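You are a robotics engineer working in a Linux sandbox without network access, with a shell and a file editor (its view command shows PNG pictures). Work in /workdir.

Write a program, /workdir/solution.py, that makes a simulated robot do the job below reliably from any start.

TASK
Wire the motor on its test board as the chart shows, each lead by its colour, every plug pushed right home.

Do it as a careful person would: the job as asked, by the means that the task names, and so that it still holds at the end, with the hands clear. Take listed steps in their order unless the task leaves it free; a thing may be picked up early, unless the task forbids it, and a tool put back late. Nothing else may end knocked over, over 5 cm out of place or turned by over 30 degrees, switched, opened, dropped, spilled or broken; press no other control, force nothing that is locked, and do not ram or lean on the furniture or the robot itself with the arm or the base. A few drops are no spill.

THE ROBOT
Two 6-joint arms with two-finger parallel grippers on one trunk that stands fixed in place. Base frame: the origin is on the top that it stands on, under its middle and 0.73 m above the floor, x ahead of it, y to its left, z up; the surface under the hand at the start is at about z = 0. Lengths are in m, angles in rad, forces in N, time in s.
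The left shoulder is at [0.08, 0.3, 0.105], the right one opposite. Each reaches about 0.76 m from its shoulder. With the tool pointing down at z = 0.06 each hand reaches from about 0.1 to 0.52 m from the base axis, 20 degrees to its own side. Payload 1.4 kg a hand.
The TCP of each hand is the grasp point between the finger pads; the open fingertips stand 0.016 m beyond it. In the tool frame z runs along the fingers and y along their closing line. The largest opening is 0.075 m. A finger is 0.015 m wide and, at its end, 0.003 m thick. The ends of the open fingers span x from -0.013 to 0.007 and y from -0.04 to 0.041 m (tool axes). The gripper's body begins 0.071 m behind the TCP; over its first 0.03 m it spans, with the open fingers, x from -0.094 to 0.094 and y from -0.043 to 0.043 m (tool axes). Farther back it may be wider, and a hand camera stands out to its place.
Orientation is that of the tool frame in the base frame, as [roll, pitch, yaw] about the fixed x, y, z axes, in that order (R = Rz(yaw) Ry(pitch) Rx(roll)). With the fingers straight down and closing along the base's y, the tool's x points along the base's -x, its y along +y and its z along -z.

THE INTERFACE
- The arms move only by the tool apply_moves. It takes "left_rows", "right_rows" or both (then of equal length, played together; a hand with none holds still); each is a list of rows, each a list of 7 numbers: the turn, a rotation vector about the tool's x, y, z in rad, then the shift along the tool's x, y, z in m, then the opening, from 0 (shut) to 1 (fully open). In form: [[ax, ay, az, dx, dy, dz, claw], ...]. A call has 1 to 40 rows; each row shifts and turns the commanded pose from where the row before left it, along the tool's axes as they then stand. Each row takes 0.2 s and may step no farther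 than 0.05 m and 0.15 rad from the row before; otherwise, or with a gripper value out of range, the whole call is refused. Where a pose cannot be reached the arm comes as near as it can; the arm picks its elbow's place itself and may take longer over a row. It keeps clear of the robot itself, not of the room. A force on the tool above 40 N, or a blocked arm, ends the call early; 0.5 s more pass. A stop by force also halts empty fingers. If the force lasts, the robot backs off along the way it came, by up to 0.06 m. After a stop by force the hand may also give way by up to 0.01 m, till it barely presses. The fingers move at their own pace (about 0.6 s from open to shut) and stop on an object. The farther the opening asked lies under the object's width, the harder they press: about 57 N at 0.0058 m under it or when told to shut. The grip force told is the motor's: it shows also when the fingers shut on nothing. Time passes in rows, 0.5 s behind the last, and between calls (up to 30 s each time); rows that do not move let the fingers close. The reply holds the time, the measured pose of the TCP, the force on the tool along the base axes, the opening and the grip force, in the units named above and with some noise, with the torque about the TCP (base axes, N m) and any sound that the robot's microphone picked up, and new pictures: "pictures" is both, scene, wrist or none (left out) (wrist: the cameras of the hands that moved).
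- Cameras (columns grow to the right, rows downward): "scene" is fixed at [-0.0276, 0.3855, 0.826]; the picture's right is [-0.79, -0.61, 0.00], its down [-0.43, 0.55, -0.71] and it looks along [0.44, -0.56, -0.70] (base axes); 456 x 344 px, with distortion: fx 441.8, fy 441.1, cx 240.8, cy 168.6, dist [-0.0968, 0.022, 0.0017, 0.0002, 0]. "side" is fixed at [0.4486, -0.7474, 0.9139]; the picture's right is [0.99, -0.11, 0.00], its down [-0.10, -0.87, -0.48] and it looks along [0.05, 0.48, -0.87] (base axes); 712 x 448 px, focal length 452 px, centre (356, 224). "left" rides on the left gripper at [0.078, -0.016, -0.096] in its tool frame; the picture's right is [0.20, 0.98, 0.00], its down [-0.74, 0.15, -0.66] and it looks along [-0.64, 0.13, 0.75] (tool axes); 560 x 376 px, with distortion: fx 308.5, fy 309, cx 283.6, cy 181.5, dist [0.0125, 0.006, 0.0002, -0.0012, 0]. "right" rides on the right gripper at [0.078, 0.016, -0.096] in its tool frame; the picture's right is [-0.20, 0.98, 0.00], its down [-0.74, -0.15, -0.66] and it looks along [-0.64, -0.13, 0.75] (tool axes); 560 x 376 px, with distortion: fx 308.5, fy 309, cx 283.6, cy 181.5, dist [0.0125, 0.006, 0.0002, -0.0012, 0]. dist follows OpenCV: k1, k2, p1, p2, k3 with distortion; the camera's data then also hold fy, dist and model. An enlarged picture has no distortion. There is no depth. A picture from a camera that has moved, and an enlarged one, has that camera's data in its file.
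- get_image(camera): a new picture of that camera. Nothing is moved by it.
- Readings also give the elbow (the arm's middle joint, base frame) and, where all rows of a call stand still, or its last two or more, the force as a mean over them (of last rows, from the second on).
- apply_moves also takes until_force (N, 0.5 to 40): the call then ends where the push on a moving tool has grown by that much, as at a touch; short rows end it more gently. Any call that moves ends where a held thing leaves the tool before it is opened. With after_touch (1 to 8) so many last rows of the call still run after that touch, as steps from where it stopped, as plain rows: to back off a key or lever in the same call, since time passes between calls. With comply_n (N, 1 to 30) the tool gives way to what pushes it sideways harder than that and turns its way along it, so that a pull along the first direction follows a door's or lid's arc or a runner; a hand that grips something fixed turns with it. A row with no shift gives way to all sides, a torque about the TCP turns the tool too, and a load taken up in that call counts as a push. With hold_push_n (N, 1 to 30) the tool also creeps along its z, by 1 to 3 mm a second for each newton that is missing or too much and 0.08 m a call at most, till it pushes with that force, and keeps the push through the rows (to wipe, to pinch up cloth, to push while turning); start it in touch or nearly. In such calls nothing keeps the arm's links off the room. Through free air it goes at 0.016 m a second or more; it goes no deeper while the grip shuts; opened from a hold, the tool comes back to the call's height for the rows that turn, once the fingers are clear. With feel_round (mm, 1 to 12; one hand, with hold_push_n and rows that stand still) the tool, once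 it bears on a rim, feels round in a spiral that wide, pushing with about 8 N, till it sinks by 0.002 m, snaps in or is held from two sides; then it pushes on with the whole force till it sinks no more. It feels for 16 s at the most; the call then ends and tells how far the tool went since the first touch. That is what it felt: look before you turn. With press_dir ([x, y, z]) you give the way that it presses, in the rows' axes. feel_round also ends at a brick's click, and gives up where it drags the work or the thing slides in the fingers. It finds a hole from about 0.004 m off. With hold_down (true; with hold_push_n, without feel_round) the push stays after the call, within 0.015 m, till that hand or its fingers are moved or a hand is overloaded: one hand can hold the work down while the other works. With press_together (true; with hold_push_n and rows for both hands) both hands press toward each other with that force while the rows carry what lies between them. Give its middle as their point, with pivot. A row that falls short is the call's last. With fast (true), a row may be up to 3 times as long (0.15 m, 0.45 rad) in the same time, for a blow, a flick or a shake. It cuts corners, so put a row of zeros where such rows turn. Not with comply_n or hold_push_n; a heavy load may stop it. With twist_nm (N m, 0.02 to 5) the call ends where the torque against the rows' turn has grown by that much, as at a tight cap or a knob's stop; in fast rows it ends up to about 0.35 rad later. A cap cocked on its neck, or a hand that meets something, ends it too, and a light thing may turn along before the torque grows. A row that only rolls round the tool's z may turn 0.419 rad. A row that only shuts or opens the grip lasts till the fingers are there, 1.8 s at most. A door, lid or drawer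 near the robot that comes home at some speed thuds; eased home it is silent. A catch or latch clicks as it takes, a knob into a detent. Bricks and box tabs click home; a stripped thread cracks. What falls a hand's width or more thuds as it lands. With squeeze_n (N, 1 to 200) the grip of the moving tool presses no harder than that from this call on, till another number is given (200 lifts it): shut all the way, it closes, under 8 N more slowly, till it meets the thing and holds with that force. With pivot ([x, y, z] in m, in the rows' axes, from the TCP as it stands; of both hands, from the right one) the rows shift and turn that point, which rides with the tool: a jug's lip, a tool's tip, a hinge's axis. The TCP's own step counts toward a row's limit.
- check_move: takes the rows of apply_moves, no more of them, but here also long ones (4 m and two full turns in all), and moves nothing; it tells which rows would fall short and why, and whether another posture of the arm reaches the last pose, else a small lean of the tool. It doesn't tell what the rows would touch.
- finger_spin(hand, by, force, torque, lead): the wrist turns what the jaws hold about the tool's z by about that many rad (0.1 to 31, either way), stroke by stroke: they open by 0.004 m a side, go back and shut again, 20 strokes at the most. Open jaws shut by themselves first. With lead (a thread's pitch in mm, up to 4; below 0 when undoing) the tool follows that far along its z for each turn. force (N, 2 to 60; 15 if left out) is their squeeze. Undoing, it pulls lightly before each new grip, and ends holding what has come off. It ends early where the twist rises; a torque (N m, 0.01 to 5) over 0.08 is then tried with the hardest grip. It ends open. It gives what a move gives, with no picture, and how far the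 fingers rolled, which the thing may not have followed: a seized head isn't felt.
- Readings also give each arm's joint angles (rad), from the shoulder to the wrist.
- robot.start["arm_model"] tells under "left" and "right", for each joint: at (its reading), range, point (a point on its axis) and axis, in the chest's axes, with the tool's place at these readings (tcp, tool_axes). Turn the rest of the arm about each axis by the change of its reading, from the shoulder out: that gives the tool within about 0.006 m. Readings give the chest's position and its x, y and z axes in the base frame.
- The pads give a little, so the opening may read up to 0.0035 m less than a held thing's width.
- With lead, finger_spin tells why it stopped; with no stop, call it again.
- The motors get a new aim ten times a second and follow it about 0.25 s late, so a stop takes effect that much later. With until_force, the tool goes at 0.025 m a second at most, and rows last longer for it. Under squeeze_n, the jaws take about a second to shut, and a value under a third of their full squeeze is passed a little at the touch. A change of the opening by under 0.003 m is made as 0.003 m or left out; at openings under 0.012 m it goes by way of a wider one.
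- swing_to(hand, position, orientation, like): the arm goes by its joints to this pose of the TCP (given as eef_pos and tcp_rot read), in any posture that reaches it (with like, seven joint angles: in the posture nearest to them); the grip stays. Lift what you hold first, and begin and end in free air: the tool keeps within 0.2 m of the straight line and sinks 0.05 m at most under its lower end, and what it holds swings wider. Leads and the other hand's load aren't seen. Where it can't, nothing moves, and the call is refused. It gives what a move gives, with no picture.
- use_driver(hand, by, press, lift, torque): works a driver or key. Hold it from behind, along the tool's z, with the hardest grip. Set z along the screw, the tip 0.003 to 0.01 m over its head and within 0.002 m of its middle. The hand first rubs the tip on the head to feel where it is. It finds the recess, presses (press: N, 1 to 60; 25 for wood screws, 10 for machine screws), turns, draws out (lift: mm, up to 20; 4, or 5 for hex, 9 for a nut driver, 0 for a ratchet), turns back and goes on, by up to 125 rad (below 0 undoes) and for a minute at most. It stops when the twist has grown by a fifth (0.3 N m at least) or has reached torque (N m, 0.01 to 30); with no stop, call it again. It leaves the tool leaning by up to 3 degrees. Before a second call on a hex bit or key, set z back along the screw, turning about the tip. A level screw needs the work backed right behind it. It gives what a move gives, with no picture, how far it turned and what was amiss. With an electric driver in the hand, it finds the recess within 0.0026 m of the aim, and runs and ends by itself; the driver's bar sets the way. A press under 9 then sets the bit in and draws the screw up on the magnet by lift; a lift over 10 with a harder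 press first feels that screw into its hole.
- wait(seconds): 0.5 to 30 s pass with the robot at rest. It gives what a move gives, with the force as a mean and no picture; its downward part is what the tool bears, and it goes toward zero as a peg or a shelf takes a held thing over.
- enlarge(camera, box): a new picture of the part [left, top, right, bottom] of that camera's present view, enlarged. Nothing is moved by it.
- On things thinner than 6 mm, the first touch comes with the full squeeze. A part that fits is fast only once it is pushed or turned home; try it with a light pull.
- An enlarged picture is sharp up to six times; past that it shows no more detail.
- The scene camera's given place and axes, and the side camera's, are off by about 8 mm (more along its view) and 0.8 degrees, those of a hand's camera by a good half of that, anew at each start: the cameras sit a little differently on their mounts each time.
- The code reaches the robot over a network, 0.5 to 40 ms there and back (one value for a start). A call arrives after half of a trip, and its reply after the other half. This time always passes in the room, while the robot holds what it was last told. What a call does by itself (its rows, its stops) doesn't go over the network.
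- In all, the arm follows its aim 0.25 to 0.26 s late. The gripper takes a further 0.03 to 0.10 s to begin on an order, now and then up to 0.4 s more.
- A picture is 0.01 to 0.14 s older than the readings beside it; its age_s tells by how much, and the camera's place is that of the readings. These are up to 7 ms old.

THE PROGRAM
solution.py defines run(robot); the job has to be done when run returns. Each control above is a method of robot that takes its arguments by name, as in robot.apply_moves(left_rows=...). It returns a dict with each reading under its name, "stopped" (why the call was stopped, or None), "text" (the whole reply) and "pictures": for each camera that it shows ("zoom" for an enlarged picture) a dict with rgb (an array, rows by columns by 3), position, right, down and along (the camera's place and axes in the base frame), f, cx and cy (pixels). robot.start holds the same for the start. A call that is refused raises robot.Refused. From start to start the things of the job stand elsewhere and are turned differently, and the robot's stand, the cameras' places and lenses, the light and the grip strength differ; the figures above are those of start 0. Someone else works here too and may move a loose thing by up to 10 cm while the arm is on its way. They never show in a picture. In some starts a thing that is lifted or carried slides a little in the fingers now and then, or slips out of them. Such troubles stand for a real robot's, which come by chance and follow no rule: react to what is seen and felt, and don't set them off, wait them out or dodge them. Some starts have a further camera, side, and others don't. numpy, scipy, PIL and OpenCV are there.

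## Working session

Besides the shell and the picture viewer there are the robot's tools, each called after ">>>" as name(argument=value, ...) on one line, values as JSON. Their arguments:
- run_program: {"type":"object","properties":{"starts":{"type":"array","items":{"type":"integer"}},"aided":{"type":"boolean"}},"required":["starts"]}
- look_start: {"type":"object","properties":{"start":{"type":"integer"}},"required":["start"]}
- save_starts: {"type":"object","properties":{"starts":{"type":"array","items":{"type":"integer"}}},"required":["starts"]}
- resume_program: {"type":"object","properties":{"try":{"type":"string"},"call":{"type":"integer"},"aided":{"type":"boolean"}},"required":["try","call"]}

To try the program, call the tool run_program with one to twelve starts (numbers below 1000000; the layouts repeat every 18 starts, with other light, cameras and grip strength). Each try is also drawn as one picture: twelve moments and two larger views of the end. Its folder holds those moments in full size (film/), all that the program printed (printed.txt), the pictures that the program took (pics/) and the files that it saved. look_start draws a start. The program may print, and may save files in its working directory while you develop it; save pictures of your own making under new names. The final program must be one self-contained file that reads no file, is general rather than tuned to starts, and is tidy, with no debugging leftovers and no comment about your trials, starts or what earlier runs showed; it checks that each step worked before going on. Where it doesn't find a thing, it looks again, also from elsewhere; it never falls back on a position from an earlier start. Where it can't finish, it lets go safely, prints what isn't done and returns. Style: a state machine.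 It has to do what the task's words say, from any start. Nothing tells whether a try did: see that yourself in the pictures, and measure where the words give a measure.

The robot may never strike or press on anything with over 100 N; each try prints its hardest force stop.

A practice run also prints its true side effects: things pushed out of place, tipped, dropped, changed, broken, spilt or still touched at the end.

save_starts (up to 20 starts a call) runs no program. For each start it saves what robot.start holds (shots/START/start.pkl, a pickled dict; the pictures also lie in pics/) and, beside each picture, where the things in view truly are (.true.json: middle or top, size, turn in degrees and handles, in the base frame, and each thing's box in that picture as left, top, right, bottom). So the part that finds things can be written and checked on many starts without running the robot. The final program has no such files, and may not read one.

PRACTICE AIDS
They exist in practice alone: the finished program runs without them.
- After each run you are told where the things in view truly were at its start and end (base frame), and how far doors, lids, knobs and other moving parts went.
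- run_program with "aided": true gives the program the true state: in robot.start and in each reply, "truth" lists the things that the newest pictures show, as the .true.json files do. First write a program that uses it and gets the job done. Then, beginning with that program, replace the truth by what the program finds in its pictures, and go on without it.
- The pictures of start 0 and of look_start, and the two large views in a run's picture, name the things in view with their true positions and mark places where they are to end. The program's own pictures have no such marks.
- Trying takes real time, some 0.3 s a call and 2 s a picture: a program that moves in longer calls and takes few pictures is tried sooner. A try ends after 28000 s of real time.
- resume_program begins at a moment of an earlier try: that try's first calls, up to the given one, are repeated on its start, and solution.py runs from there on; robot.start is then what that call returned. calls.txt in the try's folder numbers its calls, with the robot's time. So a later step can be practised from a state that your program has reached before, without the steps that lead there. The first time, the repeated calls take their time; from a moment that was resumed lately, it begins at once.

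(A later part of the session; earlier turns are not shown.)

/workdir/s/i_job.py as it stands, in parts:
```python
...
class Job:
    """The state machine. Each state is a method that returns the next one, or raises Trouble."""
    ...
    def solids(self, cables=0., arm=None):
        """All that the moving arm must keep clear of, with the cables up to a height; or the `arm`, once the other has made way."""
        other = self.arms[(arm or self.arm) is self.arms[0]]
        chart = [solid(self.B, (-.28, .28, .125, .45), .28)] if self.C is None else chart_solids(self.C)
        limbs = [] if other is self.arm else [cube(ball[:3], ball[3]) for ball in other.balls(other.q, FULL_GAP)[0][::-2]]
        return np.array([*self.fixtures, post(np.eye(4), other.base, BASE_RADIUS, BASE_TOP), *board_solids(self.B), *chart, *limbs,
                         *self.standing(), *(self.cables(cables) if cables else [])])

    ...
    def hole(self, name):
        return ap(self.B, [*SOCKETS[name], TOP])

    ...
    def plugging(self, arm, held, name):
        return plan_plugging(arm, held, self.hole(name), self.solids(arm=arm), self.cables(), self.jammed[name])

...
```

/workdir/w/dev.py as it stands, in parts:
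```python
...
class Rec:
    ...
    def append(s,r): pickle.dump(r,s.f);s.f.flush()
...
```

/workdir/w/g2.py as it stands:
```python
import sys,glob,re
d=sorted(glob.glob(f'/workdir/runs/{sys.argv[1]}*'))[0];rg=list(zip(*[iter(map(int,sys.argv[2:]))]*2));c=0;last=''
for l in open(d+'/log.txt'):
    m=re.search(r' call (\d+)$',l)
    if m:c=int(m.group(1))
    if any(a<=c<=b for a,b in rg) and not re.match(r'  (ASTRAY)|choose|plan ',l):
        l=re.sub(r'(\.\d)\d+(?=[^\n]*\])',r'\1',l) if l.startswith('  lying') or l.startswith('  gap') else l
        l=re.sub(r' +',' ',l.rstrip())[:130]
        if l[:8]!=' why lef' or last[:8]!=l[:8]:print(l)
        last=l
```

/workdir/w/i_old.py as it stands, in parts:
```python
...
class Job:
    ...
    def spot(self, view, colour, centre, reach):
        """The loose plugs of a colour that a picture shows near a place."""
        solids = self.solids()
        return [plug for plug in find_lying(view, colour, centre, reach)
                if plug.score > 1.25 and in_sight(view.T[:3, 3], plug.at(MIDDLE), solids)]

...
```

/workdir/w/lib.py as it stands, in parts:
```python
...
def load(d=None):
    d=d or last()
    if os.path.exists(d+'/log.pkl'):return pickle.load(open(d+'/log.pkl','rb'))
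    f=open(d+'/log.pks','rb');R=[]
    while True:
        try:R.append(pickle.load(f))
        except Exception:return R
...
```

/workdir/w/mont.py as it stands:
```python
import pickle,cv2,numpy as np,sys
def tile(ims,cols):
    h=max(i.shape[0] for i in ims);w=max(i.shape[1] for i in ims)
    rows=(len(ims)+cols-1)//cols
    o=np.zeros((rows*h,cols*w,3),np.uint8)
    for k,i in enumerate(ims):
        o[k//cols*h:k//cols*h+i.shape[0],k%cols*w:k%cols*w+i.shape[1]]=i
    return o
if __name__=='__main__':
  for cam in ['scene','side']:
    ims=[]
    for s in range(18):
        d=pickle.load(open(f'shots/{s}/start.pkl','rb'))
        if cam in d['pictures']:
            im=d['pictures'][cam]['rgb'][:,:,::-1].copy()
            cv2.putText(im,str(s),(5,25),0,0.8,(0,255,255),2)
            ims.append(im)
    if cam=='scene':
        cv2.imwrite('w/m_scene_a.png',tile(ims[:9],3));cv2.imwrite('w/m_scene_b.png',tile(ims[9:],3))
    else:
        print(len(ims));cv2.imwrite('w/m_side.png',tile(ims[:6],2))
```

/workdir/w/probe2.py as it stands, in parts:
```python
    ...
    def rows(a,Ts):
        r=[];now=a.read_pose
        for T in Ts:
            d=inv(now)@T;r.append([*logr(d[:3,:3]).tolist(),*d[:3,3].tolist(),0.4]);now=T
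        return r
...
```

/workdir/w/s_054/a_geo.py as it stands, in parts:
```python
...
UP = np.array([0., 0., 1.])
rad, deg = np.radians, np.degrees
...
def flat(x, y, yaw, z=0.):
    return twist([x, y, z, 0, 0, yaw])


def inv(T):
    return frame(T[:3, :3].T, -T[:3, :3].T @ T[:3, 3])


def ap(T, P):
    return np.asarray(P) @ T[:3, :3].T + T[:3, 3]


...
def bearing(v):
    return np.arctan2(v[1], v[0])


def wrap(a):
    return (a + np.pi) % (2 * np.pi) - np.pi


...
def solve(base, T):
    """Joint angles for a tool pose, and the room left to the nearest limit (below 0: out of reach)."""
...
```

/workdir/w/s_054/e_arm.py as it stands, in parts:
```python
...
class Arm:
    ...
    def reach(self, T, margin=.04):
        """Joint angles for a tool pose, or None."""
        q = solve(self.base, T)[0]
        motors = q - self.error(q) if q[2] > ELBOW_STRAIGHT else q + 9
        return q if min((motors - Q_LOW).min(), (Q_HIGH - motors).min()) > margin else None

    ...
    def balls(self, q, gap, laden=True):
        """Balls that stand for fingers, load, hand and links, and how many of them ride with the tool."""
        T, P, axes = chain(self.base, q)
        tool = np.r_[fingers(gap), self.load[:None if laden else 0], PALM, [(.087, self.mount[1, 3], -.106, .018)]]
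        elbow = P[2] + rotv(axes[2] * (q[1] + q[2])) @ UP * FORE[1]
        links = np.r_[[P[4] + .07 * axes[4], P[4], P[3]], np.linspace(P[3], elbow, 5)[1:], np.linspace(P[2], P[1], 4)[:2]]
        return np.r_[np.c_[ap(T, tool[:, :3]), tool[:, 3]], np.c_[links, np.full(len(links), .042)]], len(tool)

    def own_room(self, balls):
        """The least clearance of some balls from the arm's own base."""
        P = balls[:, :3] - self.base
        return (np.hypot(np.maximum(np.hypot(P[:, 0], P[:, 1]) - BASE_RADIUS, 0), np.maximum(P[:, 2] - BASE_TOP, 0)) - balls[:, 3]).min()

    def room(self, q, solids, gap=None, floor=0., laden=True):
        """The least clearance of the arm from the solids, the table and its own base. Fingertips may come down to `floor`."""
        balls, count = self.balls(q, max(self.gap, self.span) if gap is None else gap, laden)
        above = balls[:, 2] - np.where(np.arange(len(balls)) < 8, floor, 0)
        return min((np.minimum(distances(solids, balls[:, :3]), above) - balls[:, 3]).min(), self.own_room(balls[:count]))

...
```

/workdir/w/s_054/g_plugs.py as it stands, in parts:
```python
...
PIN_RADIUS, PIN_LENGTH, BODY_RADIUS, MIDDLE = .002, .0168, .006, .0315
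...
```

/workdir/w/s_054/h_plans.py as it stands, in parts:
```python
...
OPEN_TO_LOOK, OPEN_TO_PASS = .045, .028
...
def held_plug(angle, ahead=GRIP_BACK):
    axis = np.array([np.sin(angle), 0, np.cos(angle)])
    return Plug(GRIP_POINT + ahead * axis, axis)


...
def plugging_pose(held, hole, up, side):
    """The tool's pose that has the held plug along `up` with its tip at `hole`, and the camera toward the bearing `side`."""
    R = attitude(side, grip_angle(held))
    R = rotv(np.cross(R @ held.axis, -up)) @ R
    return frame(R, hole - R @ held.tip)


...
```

```bash
cd /workdir/w; python3 g2.py 054_start107 385 800 | cut -c1-150; cat lib.py; python3 -c "
import pickle,numpy as np
L=pickle.load(open('layouts.pkl','rb'))
print(type(L), len(L))
k=list(L)[0] if isinstance(L,dict) else 0
print(L[k])
"
```

```text
seek blue N call 385
 plan left [-0.24 0.083 0.006] 135 1.61 -1 [ 0. 0. -5.] 35
approach blue N call 388
 lying True [ 1.5 -2.0 -0. ] -1 2.0 fit [-0.0 1.0 -1.1] [-1.0 -1.4 ] 0.72
pick blue N call 392
 lying True [-0.0 -2.7 1.1] 0 2.0 fit [ 1.1 1.8 -1.8] [-0.6 -1.4] 0.75
 gap 0.0 [-0.7 1.5 1.1] 0.451 -7.6
 grip 0.0105 [-3.886 -0.384 8.822] -93
rear blue N call 405
lay blue N call 405
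 laid [-0.27 -0. 0.006] 0
seek blue N call 413
 plan left [-0.285 0.028 0.006] 169 1.97 1 [ 0. 0. -15.] 7
approach blue N call 416
 lying True [ 3.0 -0.3 0. ] 2 1.9 fit [ 0.1 1.3 -1.1] [-0.5 2.6] 0.83
pick blue N call 420
 lying True [-1.1 -0.2 1.1] 1 1.9 fit [ 0.4 1.4 -0.4] [-1.0 1.0] 0.78
 gap 0.0 [ 3.6 4.3 -0.1] 0.138 -7.1
 grip 0.0105 [-1.329 0.252 10.41 ] 77
rear blue N call 435
 hold ('N',) left 29 1.14
 site [ 0.114 -0.107 0.028] 90 [62.745 14. ]
 wall [-0.7 -0.3]
TROUBLE a move was stopped: stopped in row 5 (left hand): the held thing left the tool; the commanded pose is now the measured one
drop blue N call 456
locate blue N call 460
 located [ 0.645 0.393 -0.32 ] 0.2 8 4 0 8 8 10 10 10 10 10
seek blue N call 463
 plan left [ 0.119 -0.15 0.006] 18 1.97 -1 [ 0. 0. 10.] 46
approach blue N call 466
 lying True [ 2.2 -4.8 -0. ] 1 1.9 fit [-2.1 4.1 3.9] [-0.1 -0.3] 0.81
pick blue N call 470
 lying True [ 3.5 -4.7 -3.9] 0 1.9 fit [-2.4 4.5 3.6] [ 0.3 -0.3] 0.76
 gap 0.0 [ 1.7 -4.6 0.6] 0.149 -7.8
 grip 0.0105 [-7.456 0.908 10.03 ] -80
rear blue N call 485
lay blue N call 485
 laid [ 0.03 -0.21 0.006] 20
seek blue N call 494
 plan left [ 0.027 -0.215 0.006] -58 1.91 1 [ 0. 0. -5.] 0
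approach blue N call 497
 lying True [ 0.6 -1.4 -0. ] -1 2.0 fit [-0.6 -0.6 3.5] [1.0 1.8] 0.62
pick blue N call 501
 lying True [ 0.9 0.9 -3.5] -2 1.9 fit [-1.6 -1.6 4.6] [2.0 3.1] 0.64
 why left hand would fall short: row 1 (row 1: the arm would meet the robot's body; short by 0.007 m and 0.017 rad; no clear postu
 gap 0.0 [ 0.3 -1.5 -12.1] 0.192 5.5
TROUBLE the fingers do not get down to the plug
seek blue N call 523
 plan left [ 0.028 -0.214 0.006] -59 1.98 1 [ 0. 0. -5.] 30
approach blue N call 526
 lying True [ 1.5 -0.0 0. ] 1 2.0 fit [-1.7 -1.7 4.7] [0.7 3.1] 0.62
pick blue N call 530
 lying True [ 0.8 1.6 -4.7] -2 2.0 fit [-1.8 -1.9 4.6] [1.8 3.1] 0.64
 why left hand would fall short: row 1 (row 1: the arm would meet the robot's body; short by 0.007 m and 0.017 rad; no clear postu
 gap 0.0 [ -1.0 -1.2 -11.1] 0.192 4.7
TROUBLE the fingers do not get down to the plug
unplug blue N call 548
 hold ('U2',) left 29 1.15
 board [ 0.001 -0.805 0.61 ] [-0.242 0.3 0.065] 8 10 10 4 6 10 10 10 10 0
 out U2 0.4 0.6
 regripped 0.0105 [-0.3 0.1 0.8 -0.2 0.1 -0.9]
 pull 3 [ 0.3 1. 17.2 0.1 -0.1 -1. ] 0.0105
 pull 5 [ 0.7 1.7 17.2 0.3 -0.1 -0.8] 0.0105
 pull 7 [ 1.1 2.2 16.2 0.8 -0. -0.8] 0.0105
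 pull 9 [ 1.3 2.6 14.9 1.1 0.2 -0.8] 0.0105
 pull 11 [ 1.5 3.3 7.8 2. 0.8 -0.6] 0.0105
 pull 13 [-26. 24.3 -23.8 7.9 8.1 -1.7] 0.0105
hoist blue U2 call 578
 spot [-0.3 0.1 0. ]
hover blue U2 call 602
 plugging left 1.47 40
 held [11.068 0.214 40.253] [32.006 -0.331] 0.92
aim blue U2 call 608
 board [ 0.921 -0.908 0.804] [-0.287 0.165 0.204] 8 10 10 6 10 10 10 10 10 0
 aimed 0.5 [-0. 0.1 -2.8 -0.6 -0.5 -0.2]
enter blue U2 call 617
 entry [-1.3 0.2 2.6] [-1.1 -2. 5.9] N [-1.4 -3. 10.7 -1. -0. -0.8]
press blue U2 call 623
 why left hand would fall short: row 1 (row 1: the arm would meet the robot's body; short by 0.005 m and 0.017 rad; another postur
 press 9:11.6/8.3 11.5:11.6/15.8 14:11.5/20.2 16.5:12.1/21.2 18:12.5/22.2 20:11.6/19.5 23:12.0/20.1 26:11.6/20.0 [-1.8 -6.5 11.6 -
 pull 3 [-1.6 1.6 10.4 0.3 0.1 -1.1] 0.0105
 pull 5 [-0.9 2.2 10.5 0.4 0.1 -1.1] 0.0105
 pull 7 [-0.5 2.6 7.9 0.8 0.2 -1. ] 0.0105
 pull 9 [-17. 12.7 -12.5 3.6 4.8 -1.6] 0.0105
hover blue U2 call 664
 plugging left 1.93 60
 held [11.572 0.382 39.355] [31.483 -0.002] 0.94
aim blue U2 call 670
 board [ 0.411 -2.368 0.669] [-0.606 0.31 -0.19 ] 6 10 10 8 10 10 10 9 0 0
 aimed 0.7 [ 0.4 0.3 -2.5 -0.4 0.1 -0.5]
enter blue U2 call 683
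 entry [-0.6 -1.9 3. ] [-0.5 -4. 5. ] N [ 0.2 -4.8 9.9 -1.4 -0.2 -0.2]
press blue U2 call 689
 press 9:10.1/10.6 11.5:10.9/12.8 14:11.7/16.1 16.5:12.2/18.6 18:13.0/19.8 20:14.1/21.9 23:15.4/24.6 26:16.0/29.5 [ 1.1 -7.7 16. -
 pull 3 [-1.1 -0.1 13.1 -0.9 -0.6 0.5] 0.0105
 pull 5 [-0.9 -0.3 13.2 -1. -0.8 0.4] 0.0105
 pull 7 [-1.1 -0. 11.7 -1. -0.8 0.7] 0.0105
 pull 9 [-1.3 0.5 7.3 -0.8 -0.7 1. ] 0.0105
 pull 11 [-19.7 8.5 -11.4 1.4 4.3 0.5] 0.0105
hover blue U2 call 724
 plugging left 2.03 -50
 held [11.792 0.233 38.882] [30.68 -0.151] 1.07
aim blue U2 call 730
 board [0.393 0.311 0.204] [0.114 0.011 0.147] 0 0 0 8 10 8 10 0 5 0
 aimed 0.5 [-0.2 0.1 -2.5 0.5 -0.5 0.1]
enter blue U2 call 735
 entry [-0.3 1.2 1.6] [0.3 1.4 4.3] [ 0.1 -0.3 6.3] N [ 0.3 -0.7 12. -1.4 -1.1 0.5]
press blue U2 call 743
 press 9:13.0/8.1 11.5:14.0/10.7 14:14.9/15.5 16.5:19.1/16.0* 18:19.6/20.4* [-0.3 -2. 19.6 -2.1 -1.4 0.3]
release blue U2 call 755
 board [-0.273 0.505 0.359] [0.091 0.18 0.061] 0 0 0 8 6 2 10 8 0 9
 out U2 -0.5 0.59
seek blue N call 763
 plan left [-0.191 0.083 0.006] 104 1.81 -1 [ 0. -15. -5.] 125
approach blue N call 766
 lying True [-3.8 -2.9 0. ] 0 2.0 fit [ 1.8 0.0 -2.3] [ 0.9 -1.2] 0.78
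pick blue N call 770
 lying True [-1.5 0.6 2.3] -1 2.0 fit [ 1.7 -0.5 -2.2] [ 1.2 -1.3] 0.73
 gap 0.0 [-1.6 -5.3 -7.0] 0.406 -6.8
TROUBLE a move was stopped: stopped in row 1 (left hand): the force on the tool passed its limit at 40 N (the readings are from af
drop blue N call 782
locate blue N call 786
 located [-1.59 -1.062 -0.934] -0.2 8 0 0 8 8 10 10 10 5 10
seek blue N call 789
TROUBLE the blue plug is out of reach
seek green E call 793
 plan left [0.302 0.181 0.006] 157 1.91 1 [ 12. -10. 30.] 69
approach green E call 796
 lying True [-0.6 1.3 -0. ] -1 1.9 fit [ 2.0 -5.9 -4.4] [2.6 0.3] 0.72
pick green E call 800
 lying True [-3.7 10.3 4.4] -4 1.8 fit [ 3.3 -10.0 -5.2] [4.1 0.6] 0.65
 gap 0.0 [ 2.8 -8.1 -6.1 ] 0.031 -5.4
 grip 0.0102 [-3.389 1.983 16.08 ] 123
import glob,pickle,json,sys,os,time
sys.path.insert(0,'/workdir/w')
for f in sorted(glob.glob('/workdir/s/*.py')):exec(compile(open(f).read(),f,'exec'))
from mont import tile
np.set_printoptions(precision=4,suppress=True,linewidth=170)
def truth(s,name):
    out=[]
    for f in glob.glob(f'/workdir/shots/{s}/pics/*.true.json'):
        for t in json.load(open(f))['things']:
            if t['name']==name and all(t['centre']!=o['centre'] for o in out):out.append(t)
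    return out
def bgr(v): return np.ascontiguousarray(np.clip(np.nan_to_num(v.rgb if hasattr(v,'rgb') else v),0,255)[...,::-1].astype('u1'))
def dots(im,uv,c,r=1):
    for u in np.reshape(uv,(-1,2)):
        if np.abs(u).max()<3000:cv2.circle(im,tuple((u*16).astype(int)),r*16,c,-1,cv2.LINE_AA,4)
def show(ims,cols,s=1,name='/workdir/w/a.png'):
    cv2.imwrite(name,tile([cv2.resize(i,None,fx=s,fy=s,interpolation=cv2.INTER_AREA if s<1 else cv2.INTER_CUBIC) for i in ims],cols))
def fat(d):
    v=View.__new__(View);v.__dict__.update(d);v.whole=d['whole'].astype('f4');v.rgb=np.where(d['mask'][...,None],np.float32(np.nan),v.whole);return v
def last(): return sorted(glob.glob('/workdir/runs/*'))[-1]
def load(d=None):
    d=d or last()
    if os.path.exists(d+'/log.pkl'):return pickle.load(open(d+'/log.pkl','rb'))
    f=open(d+'/log.pks','rb');R=[]
    while True:
        try:R.append(pickle.load(f))
        except Exception:return R
def label(im,t): cv2.putText(im,str(t),(4,18),0,.6,(0,255,255),2);return im
<class 'dict'> 18
(array([[ 0.68199836,  0.7313537 ,  0.        ,  0.353     ],
       [-0.7313537 ,  0.68199836,  0.        , -0.159     ],
       [ 0.        ,  0.        ,  1.        ,  0.        ],
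       [ 0.        ,  0.        ,  0.        ,  1.        ]]), array([[ 0.8090251 ,  0.5877741 ,  0.        ,  0.42091271],
       [-0.5877741 ,  0.8090251 ,  0.        ,  0.0027772 ],
       [ 0.        ,  0.        ,  1.        ,  0.        ],
       [ 0.        ,  0.        ,  0.        ,  1.        ]]))
```

```bash
cd /workdir/w; cat > t80.py <<'E'
from lib import *
L=pickle.load(open('layouts.pkl','rb'))
for k,(B,C) in sorted(L.items()):
    bases=[np.array([.06,.3,0]),np.array([.06,-.3,0])]
    w=min(bases,key=lambda b:np.linalg.norm(b-B[:3,3]))
    o=bases[0] if w is bases[1] else bases[1]
    print(k,B[:2,3],round(deg(bearing(B[:,0]))),'worker','L' if w[1]>0 else 'R',ap(inv(B),w)[:2],'other',ap(inv(B),o)[:2],'pole',ap(inv(B),[.01,0,0])[:2], 'chart',ap(inv(B),C[:3,3])[:2],round(deg(bearing((inv(B)@C)[:,0]))))
E
python3 t80.py; sed -n 1,80p t75.py; sed -n 1,60p t51.py
```

```text
0 [ 0.353 -0.159] -47 worker R [-0.0967 -0.3104] other [-0.5355  0.0988] pole [-0.3502 -0.1424] chart [-0.072  0.16 ] 11
1 [0.282 0.168] -87 worker L [-0.1434 -0.2148] other [ 0.4557 -0.2462] pole [ 0.1535 -0.2804] chart [0.014 0.178] -10
2 [0.29  0.168] -84 worker L [-0.1553 -0.2149] other [ 0.4414 -0.2777] pole [ 0.1378 -0.296 ] chart [-0.016  0.178] -7
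3 [ 0.353 -0.158] -48 worker R [-0.0905 -0.3128] other [-0.5364  0.0887] pole [-0.3469 -0.1492] chart [-0.056  0.144] 3
4 [0.29  0.172] -96 worker L [-0.1033 -0.2421] other [ 0.4935 -0.1794] pole [ 0.2003 -0.2605] chart [-0.038  0.158] 5
5 [ 0.335 -0.139] -46 worker R [-0.0752 -0.3097] other [-0.5068  0.1071] pole [-0.3258 -0.1372] chart [-0.05   0.154] -5
6 [ 0.282 -0.172] -88 worker R [ 0.1202 -0.2263] other [-0.4795 -0.2054] pole [-0.1814 -0.2658] chart [-0.062  0.186] 1
7 [ 0.346 -0.152] -48 worker R [-0.0814 -0.3116] other [-0.5273  0.0899] pole [-0.3378 -0.148 ] chart [-0.056  0.176] -1
8 [0.302 0.118] -81 worker L [-0.2176 -0.2105] other [ 0.375  -0.3044] pole [ 0.0709 -0.3069] chart [0.064 0.172] -7
9 [0.326 0.131] -85 worker L [-0.1915 -0.2503] other [ 0.4062 -0.3026] pole [ 0.103  -0.3262] chart [0.028 0.174] -10
10 [0.273 0.171] -83 worker L [-0.154  -0.1957] other [ 0.4415 -0.2688] pole [ 0.1377 -0.2819] chart [0.036 0.198] -5
11 [0.266 0.176] -84 worker L [-0.1449 -0.1919] other [ 0.4519 -0.2546] pole [ 0.1483 -0.273 ] chart [-0.034  0.17 ] -10
12 [0.341 0.121] -92 worker L [-0.1691 -0.2871] other [ 0.4306 -0.2661] pole [ 0.1325 -0.3266] chart [0.032 0.194] 4
13 [0.292 0.136] -90 worker L [-0.164 -0.232] other [ 0.436 -0.232] pole [ 0.136 -0.282] chart [-0.002  0.178] 4
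14 [0.266 0.168] -96 worker L [-0.1097 -0.2187] other [ 0.487 -0.156] pole [ 0.1938 -0.237 ] chart [-0.048  0.172] 4
15 [0.302 0.12 ] -88 worker L [-0.1883 -0.2356] other [ 0.4113 -0.2565] pole [ 0.1097 -0.296 ] chart [-0.03  0.19] -8
16 [0.299 0.119] -92 worker L [-0.1725 -0.2452] other [ 0.4271 -0.2242] pole [ 0.129  -0.2847] chart [-0.012  0.188] 11
17 [0.246 0.164] -84 worker L [-0.1547 -0.1708] other [ 0.442  -0.2335] pole [ 0.1384 -0.2518] chart [0.038 0.2  ] 0
exec(open('/workdir/w/lib.py').read())
import re
class Rb:
    start=pickle.load(open('/workdir/shots/1/start.pkl','rb'))
L=Arm(Rb,'left');D=pickle.load(open('../runs/055_start1/probe.pkl','rb'))
pos,neg,bd=[],[],[]
for q,pre,room,t in D:
    if 'row 1' in t or ('fall short' in t and 'body' not in t):continue
    if 'body' in t:
        d=float(re.search(r'short by ([\d.]+) m',t)[1]);T=L.pose(q);u=unit(L.pose(pre)[:3,3]-T[:3,3])
        bd.append((solve(L.base,shifted(T,d*u))[0],q,d))
    else:neg.append(q)
pickle.dump((bd,neg),open('p3.pkl','wb'))
rows=[]
for q,q0,d in bd:
    b,c=L.balls(q,.03);P=b[:,:3]-L.base
    own=np.hypot(np.maximum(np.hypot(P[:,0],P[:,1])-BASE_RADIUS,0),np.maximum(P[:,2]-BASE_TOP,0))-b[:,3];i=own[:c].argmin()
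    if own[i]>.15:continue
    pole=np.hypot(b[:,0]-.02,b[:,1])-b[:,3]
    rows.append((i,own[i],*(P[i]@rotv(UP*q[0])),*P[i][:2],q[1],q[5],d,pole.min()))
rows=np.array(sorted(rows));np.set_printoptions(precision=3,linewidth=200,threshold=99999)
for i in np.unique(rows[:,0]):
    r=rows[rows[:,0]==i];print(int(i),len(r),'own',np.percentile(r[:,1],[10,50,90]),'z',np.percentile(r[:,4],[10,50,90]),'y',np.percentile(np.abs(r[:,3]),[10,50,90]))
print(rows[rows[:,1]>.03])
exec(open('/workdir/w/lib.py').read())
class Rb:
    start=pickle.load(open('/workdir/shots/1/start.pkl','rb'))
for name,(x,y,yaw) in dict(l17=(.254,.168,-84),l10=(.273,.171,-83),l11=(.265,.177,-84)).items():
    job=Job(Rb);job.B=flat(x,y,rad(yaw));job.worker=job.arm=job.arms[0];job.seated=dict(L='brown',U1='brown',N='blue',U2='blue',E='green');job.socket='PE'
    print(name,job.hole('PE'),np.linalg.norm((job.hole('PE')-job.arm.base)[:2]))
    for arm in job.arms:
        out=[]
        for a in range(-20,50,5):
            c,b=job.plugging(arm,held_plug(rad(a)),'PE')
            out.append(f'{a}:{c:.1f}'+('' if b is None else f'@{deg(wrap(b-bearing(arm.base-job.hole("PE")))):.0f}'))
        print(' ',arm.hand,*out)
```

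```bash
cd /workdir/w; python3 f.py 054_start107 film 3 0.55 5,6,7,8,9,10,11,12,13 2>&1 | tail -3
```

```text
/workdir/runs/054_start107 78
```

View /workdir/w/a.png

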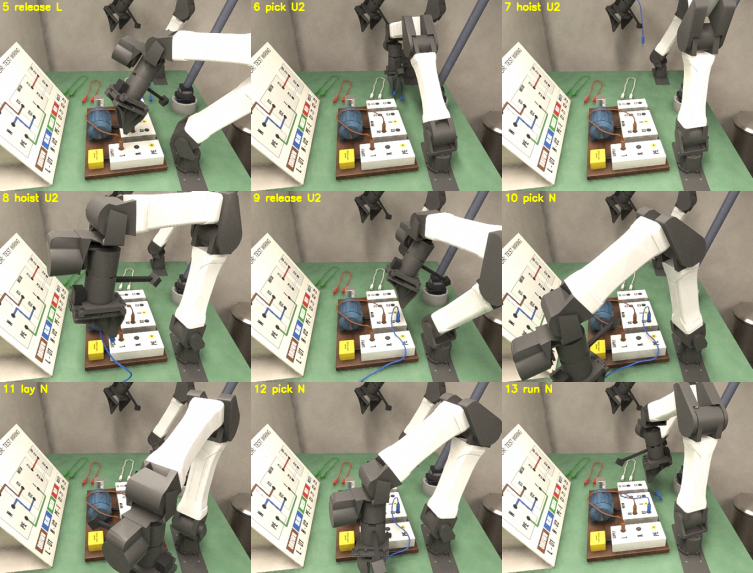

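```bash
cd /workdir/w; cat > t81.py <<'E'
from lib import *
class Rb:
    start=pickle.load(open('/workdir/shots/1/start.pkl','rb'))
L=pickle.load(open('layouts.pkl','rb'))
for k in (17,11,1,14):
    job=Job(Rb);job.B,job.C=L[k];job.worker=job.arm=arm=job.arms[0];job.seated=dict(L='brown',U1='brown')
    for name,a in (('U2',31),('N',29),('PE',15),('PE',5)):
        job.socket=name;hole=job.hole(name);held=held_plug(rad(a));out=[]
        for turn in rad(np.arange(-100,101,10)):
            side=bearing(arm.base-hole)+turn
            poses=[plugging_pose(held,hole+h*UP,UP,side) for h in (.03,-PIN_LENGTH)]
            way=[arm.reach(T,m) for T,m in zip(poses,(.04,.07))]
            if all(q is not None for q in way):
                bend=arm.bend(way[1],held.tip,-28*UP);balls,count=arm.balls(way[1]+.8*bend,0)
                out.append(f'{deg(turn):.0f}:{arm.own_room(balls[:count])*1000:.0f}/{arm.room(way[1],job.solids(),OPEN_TO_PASS,laden=False)*1000:.0f}/{2*np.linalg.norm(bend[3:]):.1f}')
        c,b=job.plugging(arm,held,name)
        print(k,name,a,round(c,2),b and round(deg(wrap(b-bearing(arm.base-hole)))),*out)
E
python3 t81.py; cat > t82.py <<'E'
import glob,re,collections
for d in sorted(glob.glob('/workdir/runs/0[45]*')):
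    try:L=open(d+'/log.txt').read().split('\n')
    except Exception:continue
    st='';res=collections.defaultdict(list)
    for l in L:
        w=l.split()
        if not w:continue
        if 'call' in w and not l.startswith(' '):st=w[0]
        if w[0]=='out' and st=='inspect':res[w[1]].append(float(w[3]))
    bad={k:v for k,v in res.items() if min(v)<=.45}
    if res:print(d[14:],len(res),bad)
E
python3 t82.py
```

```text
17 U2 31 1.38 70 -70:23/4/0.3 -60:11/5/0.3 -50:1/8/0.3 -40:-6/4/0.3 -30:-18/-18/0.3 -20:-18/-18/0.3 -10:-18/-18/0.3 0:-18/-18/0.4 10:-18/-18/0.3 20:-17/-14/0.3 30:-14/1/0.3 40:-6/13/0.3 50:1/13/0.3 60:11/13/0.3 70:23/13/0.3
17 N 29 1.33 -70 -70:18/13/0.3 -60:7/13/0.3 -50:-1/13/0.3 -40:-8/1/0.3 -30:-18/-18/0.3 -20:-18/-18/0.3 -10:-18/-18/0.3 0:-18/-18/0.3 10:-18/-18/0.3 20:-17/-14/0.3 30:-14/-2/0.3 40:-8/13/0.3 50:-1/13/0.3 60:7/13/0.3 70:18/13/0.3
17 PE 15 inf None -60:-20/-10/0.1 -50:-20/-10/0.1 -40:-20/-15/0.1 -30:-20/-18/0.1 -20:-18/-18/0.1 -10:-18/-18/0.1 0:-18/-18/0.1 10:-18/-18/0.1 20:-18/-18/0.1 30:-20/-13/0.1 40:-20/-9/0.1 50:-20/-10/0.1 60:-20/-10/0.1
17 PE 5 inf None -60:-7/-0/0.1 -50:-11/-4/0.1 -40:-18/-9/0.1 -30:-18/-9/0.1 -20:-18/-9/0.1 -10:-18/-9/0.1 0:-18/-9/0.1 10:-18/-9/0.1 20:-18/-9/0.1 30:-13/-6/0.1 40:-13/2/0.1 50:-3/2/0.1 60:-7/-0/0.1
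11 U2 31 1.25 60 -70:29/5/0.3 -60:17/8/0.3 -50:7/11/0.3 -40:-3/7/0.3 -30:-18/-17/0.3 -20:-18/-18/0.3 -10:-18/-18/0.3 0:-18/-18/0.4 10:-18/-18/0.3 20:-18/-13/0.3 30:-14/5/0.3 40:0/13/0.3 50:7/13/0.3 60:17/13/0.3 70:29/13/0.3
11 N 29 1.09 -50 -80:45/12/0.3 -70:34/13/0.3 -60:23/13/0.3 -50:14/13/0.3 -40:-2/9/0.3 -30:-18/-14/0.3 -20:-18/-18/0.3 -10:-18/-18/0.3 0:-18/-18/0.3 10:-18/-18/0.3 20:-18/-7/0.3 30:-10/10/0.3 40:8/13/0.3 50:14/13/0.3 60:23/13/0.3 70:34/13/0.3 80:45/13/0.3
11 PE 15 inf None -70:-4/8/0.0 -60:-6/6/0.1 -50:-8/6/0.1 -40:-15/-13/0.1 -30:-18/-18/0.1 -20:-18/-18/0.1 -10:-18/-18/0.1 0:-18/-18/0.1 10:-18/-18/0.1 20:-18/-18/0.1 30:-14/-13/0.1 40:-7/1/0.1 50:-8/6/0.1 60:-6/6/0.1 70:-4/8/0.0
11 PE 5 1.18 50 -80:3/12/0.1 -70:5/13/0.1 -60:8/15/0.1 -50:-5/1/0.1 -40:-18/-9/0.1 -30:-18/-9/0.1 -20:-18/-9/0.1 -10:-18/-9/0.1 0:-18/-9/0.1 10:-18/-9/0.1 20:-18/-9/0.1 30:-13/-0/0.1 40:-2/9/0.1 50:10/15/0.1 60:8/15/0.1 70:5/13/0.1 80:3/12/0.1
1 U2 31 1.02 40 -80:55/4/0.3 -70:43/6/0.3 -60:32/10/0.3 -50:22/13/0.3 -40:0/13/0.3 -30:-18/-8/0.3 -20:-18/-18/0.3 -10:-18/-18/0.3 0:-18/-18/0.4 10:-18/-18/0.3 20:-17/-0/0.3 30:-6/13/0.3 40:15/13/0.3 50:22/13/0.3 60:32/13/0.3 70:43/13/0.3 80:55/13/0.3
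1 N 29 0.98 40 -80:65/12/0.3 -70:54/13/0.3 -60:43/13/0.3 -50:31/13/0.3 -40:4/13/0.3 -30:-18/0/0.3 -20:-18/-18/0.3 -10:-18/-18/0.3 0:-18/-18/0.3 10:-18/-12/0.3 20:-14/9/0.3 30:2/13/0.3 40:25/13/0.3 50:35/13/0.3 60:43/13/0.3 70:54/13/0.3 80:65/13/0.3
1 PE 15 0.87 50 -90:25/14/0.0 -80:20/14/0.0 -70:17/14/0.0 -60:14/14/0.1 -50:9/14/0.1 -40:-11/-5/0.1 -30:-18/-18/0.1 -20:-18/-18/0.1 -10:-18/-18/0.1 0:-18/-18/0.1 10:-18/-18/0.1 20:-18/-13/0.1 30:-10/1/0.1 40:6/14/0.1 50:13/14/0.1 60:14/14/0.1 70:17/14/0.0 80:20/14/0.0 90:25/14/0.0
1 PE 5 0.61 40 -100:22/15/0.1 -90:23/15/0.1 -80:24/15/0.1 -70:26/15/0.1 -60:24/15/0.1 -50:7/14/0.1 -40:-10/-2/0.1 -30:-18/-9/0.1 -20:-18/-9/0.1 -10:-18/-9/0.1 0:-18/-9/0.1 10:-18/-9/0.1 20:-11/-4/0.1 30:5/12/0.1 40:16/15/0.1 50:27/15/0.1 60:29/15/0.1 70:26/15/0.1 80:24/15/0.1 90:23/15/0.1 100:22/15/0.1
14 U2 31 1.25 60 -70:30/10/0.3 -60:18/13/0.3 -50:8/13/0.3 -40:-3/7/0.3 -30:-18/-17/0.3 -20:-18/-18/0.3 -10:-18/-18/0.3 0:-18/-18/0.4 10:-18/-18/0.3 20:-18/-13/0.3 30:-13/6/0.3 40:1/13/0.3 50:8/13/0.3 60:18/13/0.3 70:30/13/0.3
14 N 29 0.98 40 -80:66/13/0.3 -70:54/13/0.3 -60:44/13/0.3 -50:32/13/0.3 -40:5/13/0.3 -30:-18/1/0.3 -20:-18/-18/0.3 -10:-18/-18/0.3 0:-18/-18/0.3 10:-18/-12/0.3 20:-14/10/0.3 30:3/13/0.3 40:25/13/0.3 50:35/13/0.3 60:44/13/0.3 70:54/13/0.3 80:66/13/0.3
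14 PE 15 0.91 50 -90:25/14/0.0 -80:20/14/0.0 -70:16/14/0.0 -60:14/14/0.1 -50:9/14/0.1 -40:-11/-5/0.1 -30:-18/-18/0.1 -20:-18/-18/0.1 -10:-18/-18/0.1 0:-18/-18/0.1 10:-18/-18/0.1 20:-18/-13/0.1 30:-11/0/0.1 40:6/14/0.1 50:13/14/0.1 60:14/14/0.1 70:16/14/0.0 80:20/14/0.0 90:25/14/0.0
14 PE 5 0.61 40 -100:22/15/0.1 -90:23/15/0.1 -80:24/15/0.1 -70:26/15/0.1 -60:23/15/0.1 -50:6/13/0.1 -40:-11/-3/0.1 -30:-18/-9/0.1 -20:-18/-9/0.1 -10:-18/-9/0.1 0:-18/-9/0.1 10:-18/-9/0.1 20:-12/-4/0.1 30:4/11/0.1 40:15/15/0.1 50:27/15/0.1 60:29/15/0.1 70:26/15/0.1 80:24/15/0.1 90:23/15/0.1 100:22/15/0.1
040_start1 8 {'Z1': [0.1, 0.6]}
040_start13 10 {'N': [0.0, 0.71], 'U2': [0.0, 0.0, 0.63]}
040_start3 10 {'L': [0.38, 0.68]}
040_start7 10 {}
042_start1 10 {'L': [0.37, 0.37, 0.36], 'PE': [0.29, 0.29, 0.29], 'U1': [-0.0, -0.0, -0.0]}
042_start11 10 {}
042_start12 10 {}
042_start5 10 {}
043_start1 10 {}
043_start10 9 {}
043_start11 10 {}
043_start17 10 {'Z1': [0.44, 0.7]}
044_start15 10 {'Z1': [0.44, 0.67]}
044_start16 10 {}
044_start20 10 {}
044_start24 10 {'L': [0.43, 0.57], 'U1': [0.26, 0.37, 0.52], 'C2': [0.12, 0.61]}
044_start28 10 {'Z1': [0.36, 0.64]}
044_start32 10 {'C2': [0.44, 0.53]}
044_start35 9 {}
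049_start21 10 {'L': [0.36, 0.63], 'N': [0.13, 0.59]}
049_start25 10 {'L': [0.45]}
049_start26 10 {}
049_start27 10 {'Z1': [0.0, 0.36, 0.47]}
049_start29 10 {'C1': [0.3, 0.66], 'C2': [0.39, 0.62]}
049_start31 10 {}
049_start34 10 {}
049_start46 6 {'U1': [0.45]}
052_start41 10 {}
053_start40 8 {'U1': [0.21, 0.63]}
053_start47 10 {'Z1': [0.32, 0.68]}
053_start54 10 {}
053_start64 10 {}
053_start65 10 {'L': [0.39, 0.72]}
053_start71 10 {'Z1': [0.42, 0.57]}
053_start89 10 {}
054_start100 10 {'Z1': [0.36, 0.62]}
054_start107 10 {'PE': [0.0, 0.0, 0.0], 'U2': [0.44, 0.45], 'E': [0.0, 0.0, 0.55], 'Z2': [0.42, 0.56]}
054_start19 10 {}
054_start30 10 {'Z1': [0.0, 0.6]}
054_start38 10 {}
054_start40 10 {'L': [0.43, 0.61], 'U1': [0.42, 0.5]}
054_start42 10 {}
054_start44 10 {'Z1': [0.25, 0.46]}
054_start83 10 {}
```

```bash
cd /workdir/w; cat > t83.py <<'E'
from lib import *
import re
class Rb:
    start=pickle.load(open('/workdir/shots/1/start.pkl','rb'))
LY=pickle.load(open('layouts.pkl','rb'));rows=[]
for d in sorted(glob.glob('/workdir/runs/04[9]*')+glob.glob('/workdir/runs/05[234]*')):
    try:L=open(d+'/log.txt').read().split('\n')
    except Exception:continue
    s=int(d.split('start')[1]);job=Job(Rb);job.B,job.C=LY[s%18];ast=0;turn=None
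    for l in L:
        w=l.replace('[',' ').replace(']',' ').split()
        if not w:continue
        if 'call' in w and not l.startswith(' '):st,name=w[0],w[-3];ast=0
        if w[0]=='cal':
            m=re.search(r'\[([^\]]*)\] (\S+)$',l);xy=list(map(float,m[1].split()))
            if not job.calibrated:job.B=flat(*xy,rad(float(m[2])));job.calibrated=[1]
        if w[0]=='plugging' and w[3]!='None':hand,turn=w[1],float(w[3])
        if w[0]=='held':ang=float(w[4])
        if w[0]=='ASTRAY':ast=1
        if w[0]=='press' and l.startswith(' ') and turn is not None:
            arm=job.arms[hand=='right'];hole=job.hole(name);held=held_plug(rad(ang));side=bearing(arm.base-hole)+rad(turn)
            q=solve(arm.base,plugging_pose(held,hole-PIN_LENGTH*UP,UP,side))[0];bend=arm.bend(q,held.tip,-28*UP);b,c=arm.balls(q+.8*bend,0)
            f=[x for x in w[1:] if '*' in x]
            rows.append((s,name,turn,ang,arm.own_room(b[:c]),ast,float(f[0].split(':')[0]) if f else 99))
own=np.array([r[4] for r in rows]);turn=np.abs([r[2] for r in rows]);ast=np.array([r[5] for r in rows]);F=np.array([r[6] for r in rows])
for lo,hi in ((-1,.005),(.005,.01),(.01,.015),(.015,.02),(.02,.025),(.025,.035),(.035,1)):
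    m=(own>=lo)&(own<hi);print('own',lo,hi,m.sum(),'astray',ast[m].sum(),'nosnap',(F[m]==99).sum(),np.median(F[m]) if m.any() else 0)
for t in range(0,101,10):
    m=turn==t
    if m.any():print('turn',t,m.sum(),'astray',ast[m].sum(),'nosnap',(F[m]==99).sum(),np.median(F[m]))
for r in rows:
    if r[5] or r[6]==99:print(r[:3],round(r[3]),round(r[4]*1000),r[5:])
E
python3 t83.py
```

```text
own -1 0.005 7 astray 0 nosnap 0 14.0
own 0.005 0.01 12 astray 3 nosnap 3 15.25
own 0.01 0.015 35 astray 2 nosnap 3 16.5
own 0.015 0.02 38 astray 0 nosnap 4 16.5
own 0.02 0.025 24 astray 0 nosnap 1 14.0
own 0.025 0.035 51 astray 0 nosnap 2 14.0
own 0.035 1 169 astray 0 nosnap 10 14.0
turn 0 25 astray 0 nosnap 0 14.0
turn 10 33 astray 0 nosnap 0 14.0
turn 20 50 astray 0 nosnap 3 14.0
turn 30 57 astray 0 nosnap 5 14.0
turn 40 59 astray 3 nosnap 4 14.0
turn 50 65 astray 2 nosnap 5 16.5
turn 60 37 astray 0 nosnap 4 16.5
turn 70 9 astray 0 nosnap 2 18.0
turn 80 1 astray 0 nosnap 0 20.0
(23, 'U1', -20.0) 30 53 (0, 99)
(26, 'C1', 30.0) 49 119 (0, 99)
(26, 'C1', 50.0) 35 202 (0, 99)
(26, 'C1', 20.0) 34 129 (0, 99)
(31, 'Z1', 30.0) 33 83 (0, 99)
(46, 'Z2', 50.0) 32 75 (0, 99)
(53, 'U1', 40.0) 37 29 (0, 99)
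(47, 'N', -50.0) 33 20 (0, 99)
(47, 'N', 40.0) 38 6 (1, 16.5)
(54, 'Z2', 30.0) 30 42 (0, 99)
(65, 'L', 30.0) 36 16 (0, 99)
(71, 'U2', 50.0) 35 12 (1, 99)
(71, 'U2', -50.0) 36 11 (1, 18.0)
(100, 'PE', 50.0) -3 12 (0, 99)
(100, 'C2', 20.0) 30 67 (0, 99)
(107, 'U2', 40.0) 32 6 (1, 99)
(107, 'U2', 60.0) 31 25 (0, 99)
(107, 'U2', 40.0) 32 7 (1, 99)
(107, 'E', 70.0) 40 69 (0, 99)
(19, 'U1', 40.0) 37 32 (0, 99)
(38, 'Z2', 60.0) 33 100 (0, 99)
(40, 'PE', -70.0) 28 20 (0, 99)
(40, 'PE', 60.0) 28 10 (0, 99)
(44, 'U2', 30.0) 37 10 (0, 99)
(83, 'PE', -60.0) 4 16 (0, 99)
```

```bash
cd /workdir/w; cat > t84.py <<'E'
import glob,re
rows=[]
for d in sorted(glob.glob('/workdir/runs/04[9]*')+glob.glob('/workdir/runs/05[234]*')):
    try:L=open(d+'/log.txt').read().split('\n')
    except Exception:continue
    s=int(d.split('start')[1]);spot=None
    for l in L:
        w=l.replace('[',' ').replace(']',' ').split()
        if not w:continue
        if 'call' in w and not l.startswith(' '):st,name=w[0],w[-3]
        if w[0]=='spot':spot=(name,float(w[1]),float(w[2]))
        if w[0]=='plan' and l.startswith(' ') and spot and name!=spot[0]:
            rows.append((spot[1]>0,s%18,s,spot,name,float(w[2]),float(w[3]),w[5],w[7],w[-1]));spot=None
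for r in sorted(rows):
    if not r[0]:print(*r[1:])
import numpy as np
print(np.percentile([int(r[-1]) for r in rows if r[0]],[50,75,90,97]))
E
python3 t84.py
```

```text
0 36 ('U1', -0.38, 0.02) L -0.237 0.061 177 1 4
0 36 ('U1', -0.34, 0.1) L -0.25 0.033 -179 1 4
0 36 ('U2', -0.38, 0.02) N -0.245 -0.022 -177 1 4
0 54 ('U1', -0.38, 0.02) L -0.284 -0.028 -160 1 0
0 54 ('U2', -0.38, 0.02) N -0.239 -0.02 -180 1 4
1 19 ('U1', -0.3, -0.0) L -0.256 0.017 -175 1 0
1 19 ('U2', -0.3, 0.02) N -0.254 0.05 134 -1 35
2 38 ('U1', -0.32, 0.04) L -0.237 0.049 174 1 4
2 38 ('U2', -0.36, 0.1) N -0.177 0.121 113 1 138
3 21 ('U1', -0.38, 0.02) L -0.274 -0.038 -172 1 0
3 21 ('U1', -0.32, 0.1) L -0.248 0.053 176 1 4
3 21 ('U2', -0.38, 0.02) N -0.25 -0.025 -173 1 4
4 22 ('U1', -0.38, -0.02) L -0.235 -0.009 178 1 4
4 22 ('U2', -0.3, -0.02) N -0.248 -0.032 172 1 18
4 40 ('U1', -0.38, -0.02) L -0.279 -0.032 -170 1 0
4 40 ('U1', -0.38, -0.02) L -0.276 -0.009 -178 1 0
4 40 ('U2', -0.3, -0.02) N -0.227 -0.038 -180 1 4
4 40 ('U2', -0.3, -0.02) N -0.217 -0.005 -166 1 20
5 23 ('U1', -0.36, 0.02) L -0.278 -0.021 -160 1 0
5 23 ('U2', -0.36, 0.02) N -0.245 -0.019 -173 1 4
5 41 ('U1', -0.36, 0.02) L -0.275 -0.021 -179 1 0
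5 41 ('U1', -0.3, 0.1) L -0.189 0.03 -53 1 22
5 41 ('U2', -0.36, 0.02) N -0.24 0.087 155 -1 35
6 42 ('L', -0.3, -0.18) U1 -0.241 -0.069 -124 1 0
6 42 ('N', -0.3, -0.18) U2 -0.277 -0.125 -134 1 0
6 42 ('PE', -0.3, -0.18) E -0.257 -0.121 -137 1 0
7 25 ('U1', -0.36, 0.02) L -0.269 -0.003 -175 1 0
7 25 ('U2', -0.34, 0.02) N -0.272 0.056 151 -1 35
8 26 ('U1', -0.36, 0.08) L -0.249 0.045 174 1 4
8 26 ('U2', -0.32, 0.1) N -0.232 0.031 154 1 4
8 44 ('U1', -0.36, 0.08) L -0.244 0.042 -178 1 4
8 44 ('U2', -0.32, 0.1) N -0.239 0.034 160 1 4
9 27 ('U1', -0.38, -0.02) L -0.253 -0.028 -173 1 4
9 27 ('U2', -0.34, -0.0) N -0.248 -0.008 -171 1 4
10 46 ('U1', -0.34, 0.06) L -0.252 0.047 169 1 1
10 46 ('U2', -0.32, 0.1) N -0.177 0.124 123 -1 58
10 64 ('U1', -0.38, 0.08) L -0.266 0.036 159 1 14
10 64 ('U2', -0.32, 0.1) N -0.176 0.125 113 -1 84
10 82 ('U1', -0.34, 0.06) L -0.237 0.056 167 1 4
10 82 ('U2', -0.32, 0.1) N -0.179 0.125 126 -1 49
10 100 ('U1', -0.38, 0.08) L -0.249 0.044 176 1 4
10 100 ('U2', -0.32, 0.1) N -0.218 0.078 119 -1 35
11 29 ('U1', -0.34, 0.02) L -0.252 0.04 -178 1 4
11 29 ('U2', -0.3, 0.04) N -0.225 0.035 -178 1 4
11 47 ('U1', -0.34, 0.02) L -0.242 0.039 176 1 4
11 47 ('U2', -0.3, 0.04) N -0.22 0.038 -175 1 7
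11 65 ('U1', -0.34, 0.02) L -0.254 0.034 -173 1 4
11 65 ('U2', -0.3, 0.04) N -0.192 0.057 -169 1 36
11 83 ('U1', -0.34, 0.02) L -0.237 0.047 -170 1 4
11 83 ('U2', -0.3, 0.04) N -0.216 0.018 173 1 10
12 30 ('U1', -0.38, -0.08) L -0.27 -0.043 -159 1 0
12 30 ('U2', -0.36, -0.06) N -0.284 -0.013 154 1 18
13 31 ('U1', -0.32, 0.1) L -0.2 0.056 92 -1 35
13 31 ('U2', -0.34, -0.0) N -0.289 -0.034 -167 1 0
16 34 ('U1', -0.38, -0.0) L -0.238 -0.018 -131 1 4
16 34 ('U2', -0.34, 0.02) N -0.257 0.005 -176 1 0
17 53 ('U1', -0.32, 0.04) L -0.235 0.04 173 1 4
17 53 ('U2', -0.36, 0.1) N -0.228 0.007 157 1 18
17 71 ('U1', -0.32, 0.04) L -0.249 0.044 -180 1 4
17 71 ('U2', -0.36, 0.1) N -0.228 -0.008 -170 1 4
17 89 ('U1', -0.32, 0.04) L -0.242 0.047 174 1 4
17 89 ('U2', -0.36, 0.1) N -0.243 0.006 168 1 4
17 107 ('U1', -0.32, 0.04) L -0.246 0.046 178 1 4
17 107 ('U2', -0.36, 0.1) N -0.24 0.083 135 -1 35
17 107 ('U2', -0.3, 0.1) N -0.191 0.083 104 -1 125
17 107 ('U2', -0.3, 0.1) N -0.182 0.08 125 1 179
[35.   49.   71.   75.33]
```

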